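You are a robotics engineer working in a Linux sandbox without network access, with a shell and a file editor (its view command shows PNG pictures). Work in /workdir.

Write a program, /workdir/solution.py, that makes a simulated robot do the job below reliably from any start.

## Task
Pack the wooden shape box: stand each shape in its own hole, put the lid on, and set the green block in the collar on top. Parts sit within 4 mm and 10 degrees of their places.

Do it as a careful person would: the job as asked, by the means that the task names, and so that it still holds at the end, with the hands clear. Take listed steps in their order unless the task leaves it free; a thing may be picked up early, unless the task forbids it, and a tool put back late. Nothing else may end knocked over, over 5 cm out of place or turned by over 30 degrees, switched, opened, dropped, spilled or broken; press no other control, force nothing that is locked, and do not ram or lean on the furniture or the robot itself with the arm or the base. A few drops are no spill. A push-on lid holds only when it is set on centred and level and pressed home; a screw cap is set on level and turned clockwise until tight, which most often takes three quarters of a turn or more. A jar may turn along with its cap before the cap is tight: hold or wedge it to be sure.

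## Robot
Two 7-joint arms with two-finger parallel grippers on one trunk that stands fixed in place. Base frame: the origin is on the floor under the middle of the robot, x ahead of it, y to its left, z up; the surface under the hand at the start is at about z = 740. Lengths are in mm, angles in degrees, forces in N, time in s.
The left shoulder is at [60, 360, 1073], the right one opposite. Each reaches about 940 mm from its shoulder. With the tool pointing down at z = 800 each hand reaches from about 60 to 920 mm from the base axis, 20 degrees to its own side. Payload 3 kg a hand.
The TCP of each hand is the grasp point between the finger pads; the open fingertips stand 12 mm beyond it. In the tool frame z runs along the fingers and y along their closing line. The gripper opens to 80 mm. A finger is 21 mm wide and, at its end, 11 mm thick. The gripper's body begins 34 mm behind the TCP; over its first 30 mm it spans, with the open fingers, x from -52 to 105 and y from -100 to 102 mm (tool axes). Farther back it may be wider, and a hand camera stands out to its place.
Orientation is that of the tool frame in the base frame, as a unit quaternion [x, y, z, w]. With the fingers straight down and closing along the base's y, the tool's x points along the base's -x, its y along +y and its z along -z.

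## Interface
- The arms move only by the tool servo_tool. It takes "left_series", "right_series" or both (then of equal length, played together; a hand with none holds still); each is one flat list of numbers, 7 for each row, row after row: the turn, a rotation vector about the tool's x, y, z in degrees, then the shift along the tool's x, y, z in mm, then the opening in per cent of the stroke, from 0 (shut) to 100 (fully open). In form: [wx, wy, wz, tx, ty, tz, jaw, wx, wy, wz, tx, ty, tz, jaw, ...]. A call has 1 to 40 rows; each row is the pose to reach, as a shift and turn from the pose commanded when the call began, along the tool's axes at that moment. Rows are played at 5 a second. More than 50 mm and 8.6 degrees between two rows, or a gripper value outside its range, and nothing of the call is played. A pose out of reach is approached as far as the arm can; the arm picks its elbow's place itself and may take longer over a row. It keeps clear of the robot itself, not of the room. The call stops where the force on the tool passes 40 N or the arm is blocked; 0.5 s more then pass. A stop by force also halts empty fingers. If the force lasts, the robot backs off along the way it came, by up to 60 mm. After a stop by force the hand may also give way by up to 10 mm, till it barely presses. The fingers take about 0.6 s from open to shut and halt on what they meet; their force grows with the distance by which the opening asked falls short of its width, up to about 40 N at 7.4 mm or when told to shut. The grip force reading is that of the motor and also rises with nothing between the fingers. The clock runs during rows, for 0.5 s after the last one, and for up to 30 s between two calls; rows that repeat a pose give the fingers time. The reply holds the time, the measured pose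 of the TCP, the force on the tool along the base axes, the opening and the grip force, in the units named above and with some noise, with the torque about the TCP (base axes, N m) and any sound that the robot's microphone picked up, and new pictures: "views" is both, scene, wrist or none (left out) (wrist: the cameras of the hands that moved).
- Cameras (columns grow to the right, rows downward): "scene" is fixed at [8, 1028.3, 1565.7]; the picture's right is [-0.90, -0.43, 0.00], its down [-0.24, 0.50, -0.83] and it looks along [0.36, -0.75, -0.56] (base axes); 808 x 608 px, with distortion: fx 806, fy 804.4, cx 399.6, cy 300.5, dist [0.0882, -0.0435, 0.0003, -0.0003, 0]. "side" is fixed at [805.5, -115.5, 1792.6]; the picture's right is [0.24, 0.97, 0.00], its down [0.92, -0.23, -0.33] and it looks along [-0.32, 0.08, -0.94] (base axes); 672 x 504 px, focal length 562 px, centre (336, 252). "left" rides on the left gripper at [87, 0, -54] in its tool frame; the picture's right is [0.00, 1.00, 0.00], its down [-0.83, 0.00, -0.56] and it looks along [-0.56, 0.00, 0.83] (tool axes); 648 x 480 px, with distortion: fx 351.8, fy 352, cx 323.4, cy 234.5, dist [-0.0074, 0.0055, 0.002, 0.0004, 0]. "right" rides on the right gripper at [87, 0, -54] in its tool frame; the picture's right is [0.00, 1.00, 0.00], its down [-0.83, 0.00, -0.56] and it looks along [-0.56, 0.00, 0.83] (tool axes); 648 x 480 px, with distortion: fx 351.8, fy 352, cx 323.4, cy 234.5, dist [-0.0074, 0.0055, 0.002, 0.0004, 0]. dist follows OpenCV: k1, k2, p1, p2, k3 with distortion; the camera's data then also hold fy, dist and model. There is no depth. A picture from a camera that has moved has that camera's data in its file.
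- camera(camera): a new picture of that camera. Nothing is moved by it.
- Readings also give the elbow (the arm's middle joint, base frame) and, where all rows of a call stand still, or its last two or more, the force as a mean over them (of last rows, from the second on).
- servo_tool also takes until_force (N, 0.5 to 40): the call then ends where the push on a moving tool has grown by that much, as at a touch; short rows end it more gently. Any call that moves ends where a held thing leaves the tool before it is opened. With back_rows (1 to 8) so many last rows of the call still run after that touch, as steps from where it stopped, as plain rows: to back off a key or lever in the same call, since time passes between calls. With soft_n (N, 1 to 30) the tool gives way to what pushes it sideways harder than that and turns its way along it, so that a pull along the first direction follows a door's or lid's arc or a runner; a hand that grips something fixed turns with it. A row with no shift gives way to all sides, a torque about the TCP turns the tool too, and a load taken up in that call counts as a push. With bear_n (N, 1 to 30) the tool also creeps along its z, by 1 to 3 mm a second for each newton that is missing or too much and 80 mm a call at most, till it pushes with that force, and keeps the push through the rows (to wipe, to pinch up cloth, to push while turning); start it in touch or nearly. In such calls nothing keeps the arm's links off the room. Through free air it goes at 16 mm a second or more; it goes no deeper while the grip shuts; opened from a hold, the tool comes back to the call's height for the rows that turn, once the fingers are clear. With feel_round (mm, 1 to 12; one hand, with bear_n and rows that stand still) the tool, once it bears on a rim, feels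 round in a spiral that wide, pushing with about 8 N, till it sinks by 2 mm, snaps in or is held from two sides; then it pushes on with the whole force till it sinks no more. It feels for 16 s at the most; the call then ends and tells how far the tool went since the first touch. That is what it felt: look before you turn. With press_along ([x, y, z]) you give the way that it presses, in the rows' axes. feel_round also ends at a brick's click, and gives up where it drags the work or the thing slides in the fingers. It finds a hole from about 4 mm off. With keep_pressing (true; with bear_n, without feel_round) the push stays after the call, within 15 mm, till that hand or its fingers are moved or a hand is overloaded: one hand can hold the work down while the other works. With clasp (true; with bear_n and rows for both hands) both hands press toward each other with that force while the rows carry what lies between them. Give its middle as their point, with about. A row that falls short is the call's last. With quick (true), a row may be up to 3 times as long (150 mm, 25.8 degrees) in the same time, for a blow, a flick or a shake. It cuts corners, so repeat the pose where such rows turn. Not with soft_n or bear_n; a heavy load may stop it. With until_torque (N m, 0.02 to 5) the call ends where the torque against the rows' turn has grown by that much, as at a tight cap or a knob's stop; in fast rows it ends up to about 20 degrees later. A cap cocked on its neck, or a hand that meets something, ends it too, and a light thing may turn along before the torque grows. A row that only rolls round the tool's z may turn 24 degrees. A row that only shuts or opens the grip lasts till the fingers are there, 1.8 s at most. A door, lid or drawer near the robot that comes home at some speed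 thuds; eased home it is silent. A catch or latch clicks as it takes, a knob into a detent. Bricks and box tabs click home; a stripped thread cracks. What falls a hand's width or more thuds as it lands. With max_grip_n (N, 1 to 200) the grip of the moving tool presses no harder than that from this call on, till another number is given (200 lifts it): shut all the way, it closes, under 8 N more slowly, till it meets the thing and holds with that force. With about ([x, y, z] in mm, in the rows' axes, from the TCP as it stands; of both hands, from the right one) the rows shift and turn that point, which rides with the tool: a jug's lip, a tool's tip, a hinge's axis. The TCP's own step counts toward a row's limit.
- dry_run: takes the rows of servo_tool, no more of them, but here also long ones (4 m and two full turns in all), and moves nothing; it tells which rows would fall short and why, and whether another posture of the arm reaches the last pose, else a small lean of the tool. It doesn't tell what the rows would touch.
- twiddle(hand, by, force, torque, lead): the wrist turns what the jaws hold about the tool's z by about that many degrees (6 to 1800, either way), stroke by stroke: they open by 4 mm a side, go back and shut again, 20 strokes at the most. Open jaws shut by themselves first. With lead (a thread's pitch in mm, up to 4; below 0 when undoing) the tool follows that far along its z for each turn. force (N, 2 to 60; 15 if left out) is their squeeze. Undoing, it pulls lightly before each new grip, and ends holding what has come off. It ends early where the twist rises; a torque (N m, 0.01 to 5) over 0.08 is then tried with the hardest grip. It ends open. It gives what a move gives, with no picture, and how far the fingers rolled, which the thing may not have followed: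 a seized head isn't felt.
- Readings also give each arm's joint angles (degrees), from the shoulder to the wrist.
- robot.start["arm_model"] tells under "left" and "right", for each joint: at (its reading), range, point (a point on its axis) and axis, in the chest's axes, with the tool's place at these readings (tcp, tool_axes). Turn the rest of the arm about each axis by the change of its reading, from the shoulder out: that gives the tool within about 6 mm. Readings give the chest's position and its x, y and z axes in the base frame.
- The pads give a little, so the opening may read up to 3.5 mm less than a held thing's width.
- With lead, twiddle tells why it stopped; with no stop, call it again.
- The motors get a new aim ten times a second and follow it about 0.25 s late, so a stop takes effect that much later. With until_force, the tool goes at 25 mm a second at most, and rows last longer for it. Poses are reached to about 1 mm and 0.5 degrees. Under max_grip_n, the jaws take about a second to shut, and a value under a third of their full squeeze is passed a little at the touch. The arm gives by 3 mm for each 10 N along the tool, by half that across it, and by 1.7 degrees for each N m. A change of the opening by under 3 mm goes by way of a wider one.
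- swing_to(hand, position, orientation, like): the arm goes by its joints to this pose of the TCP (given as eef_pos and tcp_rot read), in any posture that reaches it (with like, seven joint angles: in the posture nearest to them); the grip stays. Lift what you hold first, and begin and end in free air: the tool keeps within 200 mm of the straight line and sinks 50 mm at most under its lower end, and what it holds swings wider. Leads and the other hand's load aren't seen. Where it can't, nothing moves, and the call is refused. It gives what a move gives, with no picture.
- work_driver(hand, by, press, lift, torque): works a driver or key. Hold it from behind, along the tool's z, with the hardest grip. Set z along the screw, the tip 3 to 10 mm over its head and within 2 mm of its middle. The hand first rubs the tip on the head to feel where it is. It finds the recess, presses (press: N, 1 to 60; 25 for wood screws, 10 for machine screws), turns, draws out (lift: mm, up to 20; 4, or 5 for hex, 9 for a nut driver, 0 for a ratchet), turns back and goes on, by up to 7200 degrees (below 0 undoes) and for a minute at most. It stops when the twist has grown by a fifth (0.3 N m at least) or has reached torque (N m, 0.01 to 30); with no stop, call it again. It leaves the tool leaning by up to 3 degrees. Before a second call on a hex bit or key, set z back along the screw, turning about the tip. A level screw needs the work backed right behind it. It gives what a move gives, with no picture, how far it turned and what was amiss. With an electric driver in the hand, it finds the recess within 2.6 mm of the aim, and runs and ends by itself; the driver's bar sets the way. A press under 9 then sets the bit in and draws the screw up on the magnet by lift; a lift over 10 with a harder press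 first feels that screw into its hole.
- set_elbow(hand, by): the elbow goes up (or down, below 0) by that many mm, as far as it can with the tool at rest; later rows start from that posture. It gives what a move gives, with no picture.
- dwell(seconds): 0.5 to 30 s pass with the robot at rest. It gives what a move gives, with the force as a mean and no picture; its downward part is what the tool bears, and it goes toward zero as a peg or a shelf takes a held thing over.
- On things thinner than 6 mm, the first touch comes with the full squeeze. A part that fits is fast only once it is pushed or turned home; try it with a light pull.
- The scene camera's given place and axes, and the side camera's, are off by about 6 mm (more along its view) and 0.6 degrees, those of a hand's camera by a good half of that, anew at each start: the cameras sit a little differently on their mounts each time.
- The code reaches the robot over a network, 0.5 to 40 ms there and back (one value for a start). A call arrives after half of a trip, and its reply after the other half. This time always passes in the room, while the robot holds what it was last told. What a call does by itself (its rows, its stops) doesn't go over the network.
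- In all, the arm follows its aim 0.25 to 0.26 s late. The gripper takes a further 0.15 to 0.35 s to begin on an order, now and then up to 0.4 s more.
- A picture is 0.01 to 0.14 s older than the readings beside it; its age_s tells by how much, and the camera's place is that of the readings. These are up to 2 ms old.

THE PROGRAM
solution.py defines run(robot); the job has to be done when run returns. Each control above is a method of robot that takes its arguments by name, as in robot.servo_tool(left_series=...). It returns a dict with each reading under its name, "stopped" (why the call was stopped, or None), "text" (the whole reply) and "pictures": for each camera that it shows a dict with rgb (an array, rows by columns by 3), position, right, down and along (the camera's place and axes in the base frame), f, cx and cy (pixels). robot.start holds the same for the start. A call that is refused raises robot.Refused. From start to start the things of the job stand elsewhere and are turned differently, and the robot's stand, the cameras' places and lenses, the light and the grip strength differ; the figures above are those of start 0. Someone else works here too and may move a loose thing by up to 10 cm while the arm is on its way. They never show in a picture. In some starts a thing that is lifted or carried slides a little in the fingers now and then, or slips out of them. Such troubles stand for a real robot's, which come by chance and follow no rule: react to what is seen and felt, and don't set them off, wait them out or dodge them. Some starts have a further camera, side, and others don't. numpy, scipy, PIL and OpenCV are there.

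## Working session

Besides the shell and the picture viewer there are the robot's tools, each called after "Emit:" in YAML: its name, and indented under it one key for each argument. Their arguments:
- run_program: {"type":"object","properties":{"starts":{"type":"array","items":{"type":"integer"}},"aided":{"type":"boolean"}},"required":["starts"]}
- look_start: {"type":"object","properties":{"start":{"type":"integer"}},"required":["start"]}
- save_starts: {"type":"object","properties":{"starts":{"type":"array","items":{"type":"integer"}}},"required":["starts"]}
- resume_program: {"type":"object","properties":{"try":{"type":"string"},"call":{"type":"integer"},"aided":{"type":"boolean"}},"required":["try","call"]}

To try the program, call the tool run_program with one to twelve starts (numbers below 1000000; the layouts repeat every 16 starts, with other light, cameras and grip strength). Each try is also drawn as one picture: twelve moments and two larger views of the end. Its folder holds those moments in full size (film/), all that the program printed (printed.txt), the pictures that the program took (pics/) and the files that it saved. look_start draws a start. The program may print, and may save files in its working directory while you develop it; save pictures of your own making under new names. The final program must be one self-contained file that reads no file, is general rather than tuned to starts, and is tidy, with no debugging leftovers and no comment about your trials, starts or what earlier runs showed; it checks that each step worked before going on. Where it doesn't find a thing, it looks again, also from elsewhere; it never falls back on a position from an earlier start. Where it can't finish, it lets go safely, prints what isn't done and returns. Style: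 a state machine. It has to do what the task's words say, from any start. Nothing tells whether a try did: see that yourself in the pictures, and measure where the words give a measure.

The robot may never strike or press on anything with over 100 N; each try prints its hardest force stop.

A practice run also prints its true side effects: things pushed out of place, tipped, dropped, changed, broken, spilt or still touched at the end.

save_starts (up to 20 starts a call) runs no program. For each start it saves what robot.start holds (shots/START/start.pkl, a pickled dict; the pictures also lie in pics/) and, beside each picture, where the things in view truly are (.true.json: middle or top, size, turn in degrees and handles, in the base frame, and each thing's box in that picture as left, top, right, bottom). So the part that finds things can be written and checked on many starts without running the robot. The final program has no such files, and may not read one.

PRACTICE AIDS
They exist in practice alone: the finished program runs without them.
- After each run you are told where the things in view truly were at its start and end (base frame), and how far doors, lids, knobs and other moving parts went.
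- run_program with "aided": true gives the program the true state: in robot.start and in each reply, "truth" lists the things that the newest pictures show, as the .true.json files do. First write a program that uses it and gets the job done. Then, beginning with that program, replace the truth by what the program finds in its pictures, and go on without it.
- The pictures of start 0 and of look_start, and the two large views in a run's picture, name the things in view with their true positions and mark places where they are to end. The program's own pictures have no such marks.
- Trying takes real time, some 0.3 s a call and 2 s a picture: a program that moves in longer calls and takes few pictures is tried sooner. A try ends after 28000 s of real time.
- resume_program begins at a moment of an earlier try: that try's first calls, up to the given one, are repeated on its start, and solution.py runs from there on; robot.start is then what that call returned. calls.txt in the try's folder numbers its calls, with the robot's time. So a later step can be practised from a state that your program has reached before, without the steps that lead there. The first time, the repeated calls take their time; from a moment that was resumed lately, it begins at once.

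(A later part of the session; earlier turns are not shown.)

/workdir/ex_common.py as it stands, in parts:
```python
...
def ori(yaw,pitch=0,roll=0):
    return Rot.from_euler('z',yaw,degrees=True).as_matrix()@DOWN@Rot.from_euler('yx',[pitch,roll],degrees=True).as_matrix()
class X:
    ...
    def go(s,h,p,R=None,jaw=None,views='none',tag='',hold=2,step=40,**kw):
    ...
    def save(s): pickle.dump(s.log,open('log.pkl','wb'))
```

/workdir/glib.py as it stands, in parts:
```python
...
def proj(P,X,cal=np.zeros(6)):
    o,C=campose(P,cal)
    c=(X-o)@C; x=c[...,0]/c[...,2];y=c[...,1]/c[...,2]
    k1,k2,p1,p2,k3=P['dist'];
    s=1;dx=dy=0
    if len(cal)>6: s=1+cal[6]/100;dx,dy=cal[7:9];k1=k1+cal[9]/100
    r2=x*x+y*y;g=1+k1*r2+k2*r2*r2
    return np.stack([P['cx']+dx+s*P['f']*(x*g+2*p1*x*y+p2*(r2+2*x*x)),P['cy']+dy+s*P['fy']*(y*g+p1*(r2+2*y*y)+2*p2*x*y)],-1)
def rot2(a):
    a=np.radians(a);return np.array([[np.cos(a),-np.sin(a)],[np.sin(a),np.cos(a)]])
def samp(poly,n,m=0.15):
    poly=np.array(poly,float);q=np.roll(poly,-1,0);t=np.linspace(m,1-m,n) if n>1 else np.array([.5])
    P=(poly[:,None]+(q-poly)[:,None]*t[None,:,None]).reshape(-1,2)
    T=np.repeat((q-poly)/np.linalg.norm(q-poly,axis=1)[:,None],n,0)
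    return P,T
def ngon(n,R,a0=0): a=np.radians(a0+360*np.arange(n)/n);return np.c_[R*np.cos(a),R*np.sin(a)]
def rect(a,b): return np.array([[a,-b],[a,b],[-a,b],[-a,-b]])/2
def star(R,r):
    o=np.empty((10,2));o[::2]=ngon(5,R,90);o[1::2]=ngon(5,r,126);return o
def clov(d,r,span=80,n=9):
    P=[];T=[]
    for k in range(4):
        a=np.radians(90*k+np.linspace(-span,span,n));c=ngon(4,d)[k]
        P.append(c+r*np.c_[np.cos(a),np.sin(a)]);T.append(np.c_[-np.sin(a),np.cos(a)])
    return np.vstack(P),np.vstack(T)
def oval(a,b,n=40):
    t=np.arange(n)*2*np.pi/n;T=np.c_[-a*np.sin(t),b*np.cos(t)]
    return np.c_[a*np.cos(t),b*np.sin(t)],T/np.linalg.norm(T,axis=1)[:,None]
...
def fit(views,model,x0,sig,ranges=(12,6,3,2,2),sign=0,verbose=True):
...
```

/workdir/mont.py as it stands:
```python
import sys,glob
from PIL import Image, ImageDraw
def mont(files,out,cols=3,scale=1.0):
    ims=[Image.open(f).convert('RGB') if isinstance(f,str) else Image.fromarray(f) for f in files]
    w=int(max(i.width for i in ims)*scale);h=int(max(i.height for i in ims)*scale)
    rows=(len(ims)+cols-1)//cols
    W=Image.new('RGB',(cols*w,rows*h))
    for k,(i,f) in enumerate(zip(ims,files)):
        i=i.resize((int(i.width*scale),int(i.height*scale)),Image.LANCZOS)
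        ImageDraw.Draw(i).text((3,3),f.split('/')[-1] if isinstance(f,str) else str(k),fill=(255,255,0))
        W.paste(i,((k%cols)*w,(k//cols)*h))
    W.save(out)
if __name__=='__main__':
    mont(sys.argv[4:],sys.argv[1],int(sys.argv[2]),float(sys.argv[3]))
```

```bash
cd /workdir; sed 's/None F.*w [0-9.]* [0-9.]*//' runs/004_start0/printed.txt | cut -c1-150 | sed -n 25,69p
```

```text
24 x1 right [ 567.1 -150.8  860. ] err [-0.3 -0.8  0. ] [-0.09 -0.24 -0.13]  30.6
25 x1 right [ 568.3 -151.6  860. ] err [-0.1 -1.6  0. ] [ 0.02 -0.23 -0.13]  31.8
26 x3 right [ 571.4 -151.5  860.1] err [ 0.  -1.5  0.1] [ 0.02 -0.23 -0.13]  32.9
27 x3 right [ 574.2 -151.3  859.3] err [-0.2 -1.3 -0.7] [ 0.02 -0.23 -0.13]  34.0
28 x3 right [ 577.4 -151.1  859.5] err [ 0.  -1.1 -0.5] [ 0.02 -0.23 -0.13]  35.1
29 x3 right [ 580.8 -150.9  859. ] err [ 0.4 -0.9 -1. ] [-0.09 -0.24 -0.13]  36.2
30 x3 right [ 583.8 -150.8  859.4] err [ 0.4 -0.8 -0.6] [ 0.02 -0.23 -0.13]  37.3
31 x3 right [ 586.7 -151.2  859.7] err [ 0.3 -1.2 -0.3] [-0.09 -0.24 -0.13]  38.5
32 z3 right [ 586.7 -150.8  856.7] err [ 0.3 -0.8 -0.3] [ 0.02 -0.23 -0.13]  39.6
33 z3 right [ 586.3 -150.1  853.1] err [-0.1 -0.1 -0.9] [ 0.02 -0.23 -0.13]  40.7
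34 z3 right [ 586.3 -150.1  849.7] err [-0.1 -0.1 -1.3] [ 0.02 -0.23 -0.13]  41.8
35 z3 right [ 586.2 -150.3  847.7] err [-0.2 -0.3 -0.3] [ 0.02 -0.23 -0.13]  42.9
36 z3 right [ 587.2 -149.5  844.5] err [ 0.8  0.5 -0.5] [ 0.02 -0.23 -0.13]  44.0
37 z3 right [ 586.4 -150.1  842.6] err [ 0.  -0.1  0.6] [ 0.02 -0.23 -0.13]  45.2
38 z3 until right [ 586.4 -150.2  838.9] err [ 0.  -0.2 -0.1] [ 0.02 -0.23 -0.13]  46.3
39 z3 until right [ 586.  -150.1  836.3] err [-0.4 -0.1  0.3] [ 0.02 -0.23 -0.13]  47.4
40 z3 until right [ 586.7 -150.9  832.7] err [ 0.3 -0.9 -0.3] [ 0.02 -0.23 -0.13]  48.5
41 z3 until right [ 586.6 -150.9  829.9] err [ 0.2 -0.9 -0.1] [ 0.02 -0.23 -0.13]  49.6
42 z3 until right [ 586.5 -150.9  826.9] err [ 0.1 -0.9 -0.1] [ 0.02 -0.23 -0.13]  50.8
43 z3 until right [ 586.4 -151.   823.9] err [ 0.  -1.  -0.1] [ 0.02 -0.23 -0.13]  51.9
44 z10 step1 right [ 587.  -150.   832.7] err [ 0.6  0.  -1.3] [ 0.02 -0.23 -0.13]  54.8
45 z10 step1 right [ 586.3 -150.   843.5] err [-0.1  0.  -0.5] [ 0.02 -0.23 -0.13]  57.7
46 z10 step1 right [ 586.6 -150.1  855.1] err [ 0.2 -0.1  1.1] [ 0.02 -0.23 -0.13]  60.6
47 z10 step1 right [ 587.6 -149.9  863.4] err [ 1.2  0.1 -0.6] [ 0.02 -0.23 -0.13]  63.5
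48 z10 soft right [ 587.2 -149.9  854. ] err [0.8 0.1 0. ] [ 0.02 -0.23 -0.13]  64.7
49 z10 soft right [ 587.3 -149.5  843.8] err [ 0.9  0.5 -0.2] [ 0.02 -0.23 -0.13]  65.8
50 z10 soft right [ 587.4 -149.8  833.1] err [ 1.   0.2 -0.9] [-0.09 -0.24 -0.13]  66.9
51 z10 soft right [ 587.5 -149.6  823.5] err [ 1.1  0.4 -0.5] [-0.09 -0.24 -0.13]  68.0
52 z10 nohold right [ 588.5 -149.2  833.2] err [ 2.1  0.8 -0.8] [ 0.02 -0.23 -0.13]  68.7
53 z10 nohold right [ 588.1 -149.   842.7] err [ 1.7  1.  -1.3] [ 0.02 -0.23 -0.13]  69.5
54 z10 nohold right [ 586.3 -148.9  852.9] err [-0.1  1.1 -1.1] [ 0.02 -0.23 -0.13]  70.2
55 z10 nohold right [ 586.5 -150.6  863. ] err [ 0.1 -0.6 -1. ] [-0.1  -0.12 -0.13]  70.9
56 yaw.5 right [ 587.1 -150.   863.5] err [ 0.7  0.  -0.5] [ 0.02 -0.23 -0.06]  72.0
57 yaw.5 right [ 587.1 -150.1  863.5] err [ 0.7 -0.1 -0.5] [-0.1  -0.13 -0.09]  73.1
58 yaw.5 right [ 587.2 -149.9  862.7] err [ 0.8  0.1 -1.3] [-0.1  -0.13 -0.14]  74.2
59 yaw.5 right [ 587.1 -149.9  862.6] err [ 0.7  0.1 -1.4] [-0.1  -0.13 -0.07]  75.3
60 yaw.5 right [ 587.1 -149.9  862.6] err [ 0.7  0.1 -1.4] [-0.1  -0.13 -0.1 ]  76.5
61 still right [ 587.1 -149.9  862.6] err [ 0.7  0.1 -1.4] [-0.1  -0.13 -0.1 ]  77.6
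62 still right [ 587.1 -149.9  862.6] err [ 0.7  0.1 -1.4] [-0.1  -0.13 -0.1 ]  78.7
63 still right [ 587.1 -149.9  862.6] err [ 0.7  0.1 -1.4] [-0.1  -0.13 -0.1 ]  79.8
64  right [ 601.4 -149.7  898.8] err [ 1.4  0.3 -1.2] [ 0.   -0.23 -0.23]  81.1
23 0 805 right hand would fall short: row 10 (row 10: the arm is stretched; short by 5.0 mm and 0.0 degrees; no clear posture reaches the last pose fr
23 10 835 right hand would fall short: row 10 (row 10: the arm is stretched; short by 4.0 mm and 0.0 degrees; no clear posture reaches the last pose f
23 20 865 right hand would fall short: row 10 (row 10: the arm is stretched; short by 8.0 mm and 1.0 degrees; no clear posture reaches the last pose f
23 30 885 right hand would fall short: row 10 (row 10: the arm is stretched; short by 8.0 mm and 1.0 degrees; no clear posture reaches the last pose f
```

```bash
cd /workdir; cat > t5.py <<'EOF'
from glib import *
import json
log=pickle.load(open('runs/003_start0/log.pkl','rb'))
views=[log[i][1]['pictures']['right'] for i in range(1,5)]
def boxm(x,i):
    H=[(-1,-1,samp(rect(30.7,30.7)@rot2(20).T,8)),(0,-1,oval(23.55,16.6)),(1,-1,samp(ngon(6,20.5),6)),(-1,0,samp(rect(26.3,40.3),8)),
       (1,0,samp([[21.5,0],[0,26.3],[-21.5,0],[0,-26.3]],8)),(-1,1,samp(star(23.9,12.75),4,.25)),
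       (0,1,samp(rect(34.5,25.3)+np.array([[-1,0],[1,0],[1,0],[-1,0]])*5.5,8)),(1,1,clov(11.5,10.7)),(0,0,samp(rect(190,190),12))]
    P=np.vstack([p+[a*64,b*64] for a,b,(p,t) in H]);T=np.vstack([t*(1 if (a or b) else -1) for a,b,(p,t) in H])
    R=rot2(x[9]);P=P@R.T+x[6:8];T=T@R.T
    return np.c_[P,0*P[:,0]+x[8]],np.c_[T,0*T[:,0]],x[:6],np.ones(len(P),bool)
x,_=fit(views,boxm,[0]*6+[595,25,788,-90],np.array([5]*3+[1]*3+[5]*4),sign=-1);print(x);cal=x[:6];np.save('calR.npy',cal)
log=pickle.load(open('runs/002_start0/log.pkl','rb'))
S={'square':(lambda a:samp(rect(a[0],a[1]),8),[28,28],-159),'oval':(lambda a:oval(*a),[15.5,22.5],165),'hex':(lambda a:samp(ngon(6,a[0]),6),[19],-118),
 'rect':(lambda a:samp(rect(*a),8),[24,38],118),'diamond':(lambda a:samp([[a[0],0],[0,a[1]],[-a[0],0],[0,-a[1]]],8),[24.5,20],143),
 'star':(lambda a:samp(star(*a),4,.25),[21.6,11.5],172),'para':(lambda a:samp(rect(a[0],a[1])+np.array([[-1,0],[1,0],[1,0],[-1,0]])*a[2]/2,8),[32,23,10],-62),
 'clover':(lambda a:clov(*a,70),[11.5,9.6],-5+45),'oct':(lambda a:samp(ngon(8,a[0]),5),[16.5],-58)}
pos=[(697,-255),(557,-177),(357,-227),(619,-369),(452,-127),(720,-335),(747,-131),(414,21),(497,-248)]
ims=[]
for k,(n,(f,a0,yaw)) in enumerate(S.items()):
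    V=[log[16+2*k+j][1]['pictures']['right'] for j in (0,1)]
    def m(x,i):
        P,T=f(x[4:]);R=rot2(x[3]);P=P@R.T+x[:2];T=T@R.T
        N=np.c_[T[:,1],-T[:,0]];front=((V[i]['position'][:2]-P)*N).sum(1)>0
        return np.r_[np.c_[P,0*P[:,0]+x[2]],np.c_[P,0*P[:,0]+x[2]-40]],np.tile(np.c_[T,0*T[:,0]],(2,1)),cal,np.r_[~front,front]
    x,obs=fit(V,m,[*pos[k],780,yaw]+a0,np.array([3,3,1,10]+[2]*len(a0)),ranges=(6,3,2,2));print(n,x)
    for i in (0,1):
        im=cv2.resize(V[i]['rgb'][155:315,244:404],None,fx=2,fy=2,interpolation=cv2.INTER_CUBIC)
        X,T,_,mk=m(x,i)
        for u in proj(V[i],X[mk],cal): cv2.circle(im,tuple(np.round((u-[244,155])*2+.5).astype(int)),1,(0,255,255),-1)
        ims.append(im)
from mont import mont
mont(ims,'v/a.png',6,1)
# lid
calL=np.load('calL.npy');V=[log[i][1]['pictures']['left'] for i in (12,13,14,15)]
def lid(x,i):
    o=[];t=[];mk=[];R=rot2(x[2])
    for poly,z,n,mode in[(rect(x[3],x[3]),x[4],20,0),(rect(x[3],x[3]),x[5],20,1),(ngon(8,x[6],22.5),x[8],5,2),(ngon(8,x[7],22.5),x[8],5,0),(ngon(8,x[6],22.5),x[4],5,1)]:
        P,T=samp(poly,n);P=P@R.T+x[:2];T=T@R.T;front=((V[i]['position'][:2]-P)*np.c_[T[:,1],-T[:,0]]).sum(1)>0
        o.append(np.c_[P,0*P[:,0]+z]);t.append(np.c_[T,0*T[:,0]]);mk.append([front|True,front,~front][mode])
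    return np.vstack(o),np.vstack(t),calL,np.hstack(mk)
x,_=fit(V,lid,[552,275.8,-106,206,790,740,26.5,18,805],np.full(9,3.),ranges=(5,3,2,2));print('lid',x)
# leaflet corners by hand from picture 11 (1.5x montage coordinates)
P=log[11][1]['pictures']['left'];uv=np.array([[26,155],[625,185],[626,611]])/1.5
def leaf(x):
    R=rot2(x[2]);L=np.array([[210,0,0],[-210,0,0],[-210,x[3],265]]);return np.c_[L[:,:2]@R.T+x[:2],L[:,2]+741]
s=least_squares(lambda x:(proj(P,leaf(x),calL)-uv).ravel(),[800,-50,-94,134]);print('leaflet',s.x,s.fun)
EOF
python3 t5.py
```

```text
328:0.22 328:0.12 328:0.12 324:0.14 
[  4.047  -2.006  -0.822  -0.369  -0.433   0.175 595.389  24.374 788.094 -90.448]
32:0.13 31:0.33 
square [ 697.553 -255.483  779.699 -159.514   27.338   27.324]
39:0.23 40:0.20 
oval [ 557.8   -177.58   779.774  164.448   15.167   22.232]
36:0.26 36:0.44 
hex [ 357.481 -228.322  779.329 -117.631   18.64 ]
32:0.15 32:0.25 
rect [ 618.719 -369.845  780.147  117.42    23.171   36.852]
32:0.79 32:0.20 
diamond [ 453.335 -127.304  777.847  142.087   24.069   19.039]
36:0.21 37:0.23 
star [ 720.236 -334.019  780.152  171.134   20.386   10.887]
32:0.16 32:0.19 
para [ 746.657 -131.456  780.561  -62.319   31.751   22.001    9.63 ]
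34:0.15 36:0.18 
clover [414.001  20.56  779.602  39.677  11.561   9.505]
37:0.91 38:0.57 
oct [ 497.115 -249.23   779.216  -40.041   17.666]
160:0.21 178:0.56 196:0.21 177:0.24 
lid [ 551.954  275.667 -106.056  206.191  789.572  741.398   26.025   19.299  804.746]
leaflet [539.234 102.069 -73.266 -64.12 ] [-91.606 144.657 -64.966  -6.569   7.878  -2.004]
```

View /workdir/v/a.png

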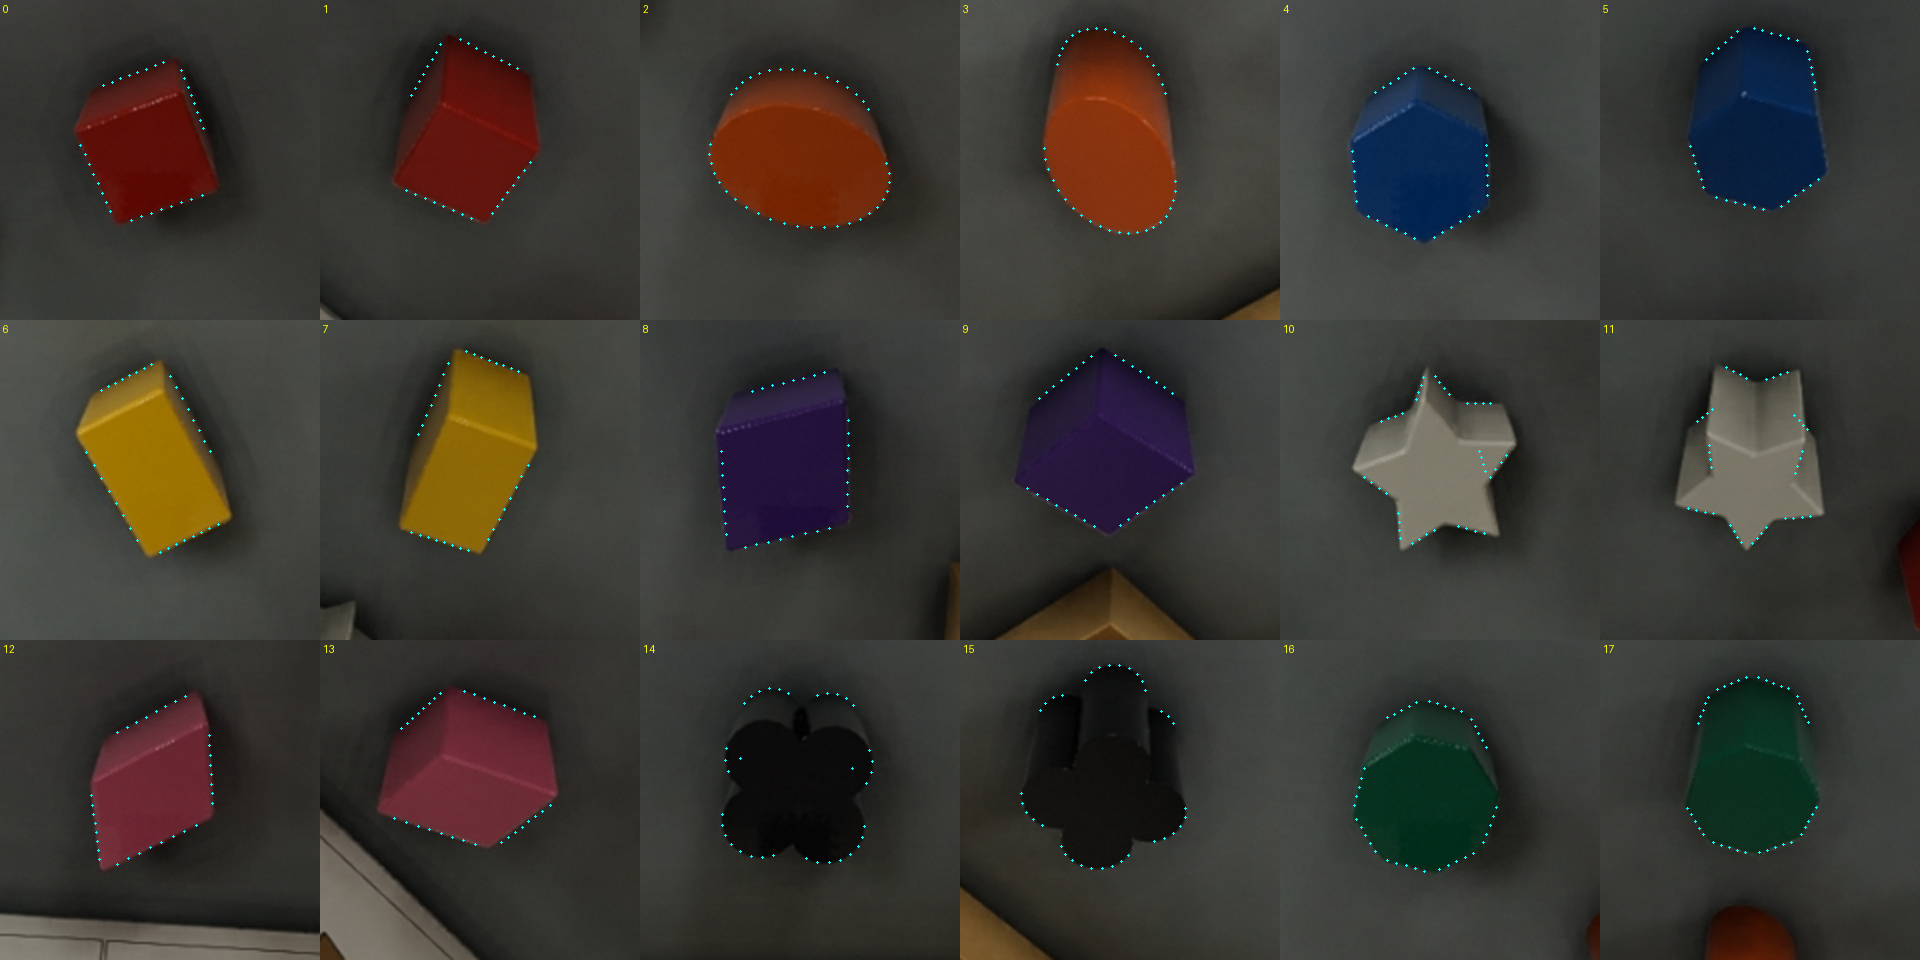

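```bash
cd /workdir; cat > t6.py <<'EOF'
from glib import *
import json
log=pickle.load(open('runs/002_start0/log.pkl','rb'));calL=np.load('calL.npy')
P=log[10][1]['pictures']['left'];uv=np.array([[26,155],[625,185],[626,611]])/1.5
def leaf(x):
    R=rot2(x[2]);L=np.array([[210,0,0],[-210,0,0],[-210,x[3],265]]);return np.c_[L[:,:2]@R.T+x[:2],L[:,2]+741]
s=least_squares(lambda x:(proj(P,leaf(x),calL)-uv).ravel(),[800,-50,-94,134]);print('leaflet',s.x,s.fun)
H=[(-1,-1,samp(rect(30.7,30.7)@rot2(20).T,8)),(0,-1,oval(23.55,16.6)),(1,-1,samp(ngon(6,20.5),6)),(-1,0,samp(rect(26.3,40.3),8)),
       (1,0,samp([[21.5,0],[0,26.3],[-21.5,0],[0,-26.3]],8)),(-1,1,samp(star(23.9,12.75),4,.25)),
       (0,1,samp(rect(34.5,25.3)+np.array([[-1,0],[1,0],[1,0],[-1,0]])*5.5,8)),(1,1,clov(11.5,10.7)),(0,0,samp(rect(190,190),12))]
P0=np.vstack([p+[a*64,b*64] for a,b,(p,t) in H]);T0=np.vstack([t*(1 if (a or b) else -1) for a,b,(p,t) in H])
log3=pickle.load(open('runs/003_start0/log.pkl','rb'))
for views in ([log[i][1]['pictures']['left'] for i in range(1,10)],[log3[i][1]['pictures']['right'] for i in range(1,5)]):
  def boxm(x,i):
    R=rot2(x[9]);P=P0@R.T*(1+x[13]/100)+x[6:8];T=T0@R.T
    X=np.c_[P,0*P[:,0]+x[8]];o=views[i]['position'];B=Rot.from_rotvec(np.radians(x[10:13])).as_matrix()
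    return (X-o)@B.T+o,np.c_[T,0*T[:,0]],x[:6],np.ones(len(P),bool)
  for sb,ss in((1e-4,1e-4),(1,1e-4),(1,1)):
    x,_=fit(views,boxm,[0]*6+[595,25,788,-90,0,0,0,0],np.array([5]*3+[1]*3+[5]*4+[sb]*3+[ss]),sign=-1);print(x)
# colours
C={}
for s in range(16):
  r=pickle.load(open(f'shots/{s}/start.pkl','rb'))
  for h in('left','right'):
    P=r['pictures'][h];im=P['rgb'].astype(float)
    f=im.reshape(-1,3);g=f[(f.max(1)-f.min(1)<.15*f.max(1))&(f.max(1)>45)&(f.max(1)<130)];tab=np.median(g,0)
    C.setdefault('table',[]).append(tab)
    for t in json.load(open(f'shots/{s}/pics/000_{h}.true.json'))['things']:
        if 'leaflet' in t['name']: continue
        c=np.array(t['centre'],float);c[2]=t['foot_top_z'][1]-8
        if 'box' in t['name']: c+=[32,32,6 if 'lid' not in t['name'] else -7]
        u,v=np.round(proj(P,c)).astype(int)
        if 10<u<638 and 10<v<335: C.setdefault(t['name'],[]).append(np.median(im[v-4:v+5,u-4:u+5].reshape(-1,3),0)/tab)
for n,v in C.items(): v=np.array(v);print(n,len(v),np.median(v,0),v.min(0),v.max(0))
EOF
python3 t6.py
```

```text
leaflet [807.481 -45.561 -93.857 142.623] [ 2.834 -1.884 -2.761 -1.038 -0.288 -0.428]
328:0.20 328:0.18 328:0.10 328:0.11 328:0.24 328:0.24 328:0.15 328:0.19 328:0.10 
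[  3.115  -2.827  -2.43    0.211   0.458   0.261 595.037  25.799 787.756 -89.865   0.     -0.     -0.      0.   ]
328:0.15 328:0.12 328:0.10 328:0.10 328:0.17 328:0.22 328:0.16 328:0.23 328:0.11 
[  3.562  -2.937  -2.377   0.184   0.326   0.452 594.933  25.782 787.701 -90.      0.005  -0.024  -0.087   0.   ]
328:0.14 328:0.11 328:0.10 328:0.10 328:0.20 328:0.22 328:0.15 328:0.20 328:0.11 
[  3.572  -2.973  -2.995   0.171   0.325   0.455 594.924  25.782 787.792 -90.003   0.005  -0.027  -0.085   0.227]
328:0.22 328:0.12 328:0.12 324:0.14 
[  4.047  -2.006  -0.822  -0.369  -0.433   0.175 595.389  24.374 788.094 -90.448   0.     -0.     -0.      0.   ]
328:0.13 328:0.11 328:0.10 325:0.09 
[  3.383  -2.251  -0.85   -0.429  -0.296  -0.06  595.066  24.134 788.047 -90.106   0.058  -0.084  -0.077   0.   ]
328:0.13 328:0.11 328:0.10 325:0.09 
[  3.424  -2.254  -4.638  -0.424  -0.293  -0.071 595.109  24.15  788.105 -90.091   0.054  -0.075  -0.081   1.699]
table 32 [85.5 83.5 74.5] [62. 58. 57.] [128. 122. 109.]
parallelogram shape 15 [1.545 0.627 0.827] [0.844 0.311 0.358] [1.89  0.736 1.   ]
shape box lid 13 [1.76  1.431 0.982] [1.094 0.875 0.587] [2.065 1.733 1.295]
shape box 17 [1.818 1.505 1.138] [1.141 0.918 0.587] [2.532 1.983 1.404]
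square shape 15 [1.333 0.301 0.209] [0.778 0.116 0.043] [1.675 0.378 0.256]
oval shape 18 [1.651 0.672 0.196] [1.256 0.449 0.07 ] [2.093 0.753 0.284]
rectangle shape 19 [2.013 1.429 0.127] [1.138 0.785 0.   ] [2.329 1.7   0.222]
diamond shape 16 [0.627 0.397 0.928] [0.5   0.26  0.712] [0.813 0.479 1.044]
star shape 14 [1.795 1.698 1.551] [1.081 0.958 0.824] [2.194 1.966 1.808]
top block 17 [0.254 0.744 0.53 ] [0.107 0.53  0.346] [0.4   1.014 0.691]
face plate 12 [0.744 0.792 0.689] [0.317 0.289 0.281] [0.974 1.065 0.783]
battery pack 15 [1.747 1.679 1.667] [0.333 0.667 1.365] [2.293 2.164 2.147]
rumble motor 17 [1.086 0.827 0.606] [0.643 0.613 0.282] [1.481 1.04  0.894]
hexagon shape 14 [0.268 0.589 1.141] [0.105 0.493 0.92 ] [0.371 0.727 1.304]
clover shape 15 [0.323 0.289 0.284] [0.202 0.178 0.155] [0.414 0.372 0.339]
brass thumb nut 4 [1.097 0.745 0.143] [0.99  0.657 0.127] [1.315 0.889 0.178]
odds dish 3 [1.543 1.634 0.064] [1.16  1.192 0.054] [1.628 1.733 0.103]
tennis ball 2 [1.629 1.729 0.071] [1.596 1.683 0.056] [1.663 1.775 0.085]
```

```bash
cd /workdir; cat ex_common.py > solution.py; cat >> solution.py <<'EOF'
def run(robot):
    x=X(robot);T={t['name']:t for t in robot.start['truth']}
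    SH={'left':np.array([60,360.]),'right':np.array([60,-360.])}
    def cam(h,c,pitch,tag):
        R=ori(0,pitch);x.go(h,np.array(c)-R@np.array([87,0,-54.]),R,100,views='wrist',tag=tag,hold=1)
        for t in x.r['truth']: T[t['name']]=t
    def pull(h,p,m):
        d=p[:2]-SH[h];n=np.linalg.norm(d);p=p.copy()
        if n>m: p[:2]=SH[h]+d*m/n
        return p
    try:
        x.go('right',[380,-480,1030],ori(0))
        for c,p in[((430,440,1130),18),((580,230,1110),12),((400,150,1110),24)]: cam('left',c,p,'survey')
        B=np.array(T['shape box']['centre'])+[0,0,24]
        for h in('left','right'):
            if h=='right':
                for c,p in[((400,-220,1110),24),((580,-200,1110),12)]: cam('right',c,p,'survey')
            d=B[:2]-SH[h];az=np.degrees(np.arctan2(d[1],d[0]))
            for dy,pitch,dist in[(-65,8,230),(0,24,230),(0,-8,260),(65,8,230)]:
                R=ori(az+dy,pitch);p=B-dist*(R@np.array([-.563,0,.826]))-R@np.array([87,0,-54.])
                x.go(h,pull(h,p,775-4.2*pitch*np.cos(np.radians(dy))),R,views='wrist',tag='cal',hold=1)
            if h=='left':
                L=np.array(T['shape box lid']['centre']);L[2]=900
                x.go(h,L,ori(0),views='wrist',tag='look shape box lid',hold=1)
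                x.go('left',[380,480,1030],ori(0))
        for n,t in T.items():
            if n.endswith(' shape') or n=='top block':
                p=np.array(t['centre']);p[2]=865
                x.go('right',pull('right',p,780),ori(np.random.uniform(-20,20) if p[0]>690 else np.random.uniform(-50,70)),jaw=60,views='wrist',tag='look '+n,hold=1)
    finally:
        x.log.insert(0,(None,robot.start,'start'));x.save()
EOF
```

```text
(no output)
```

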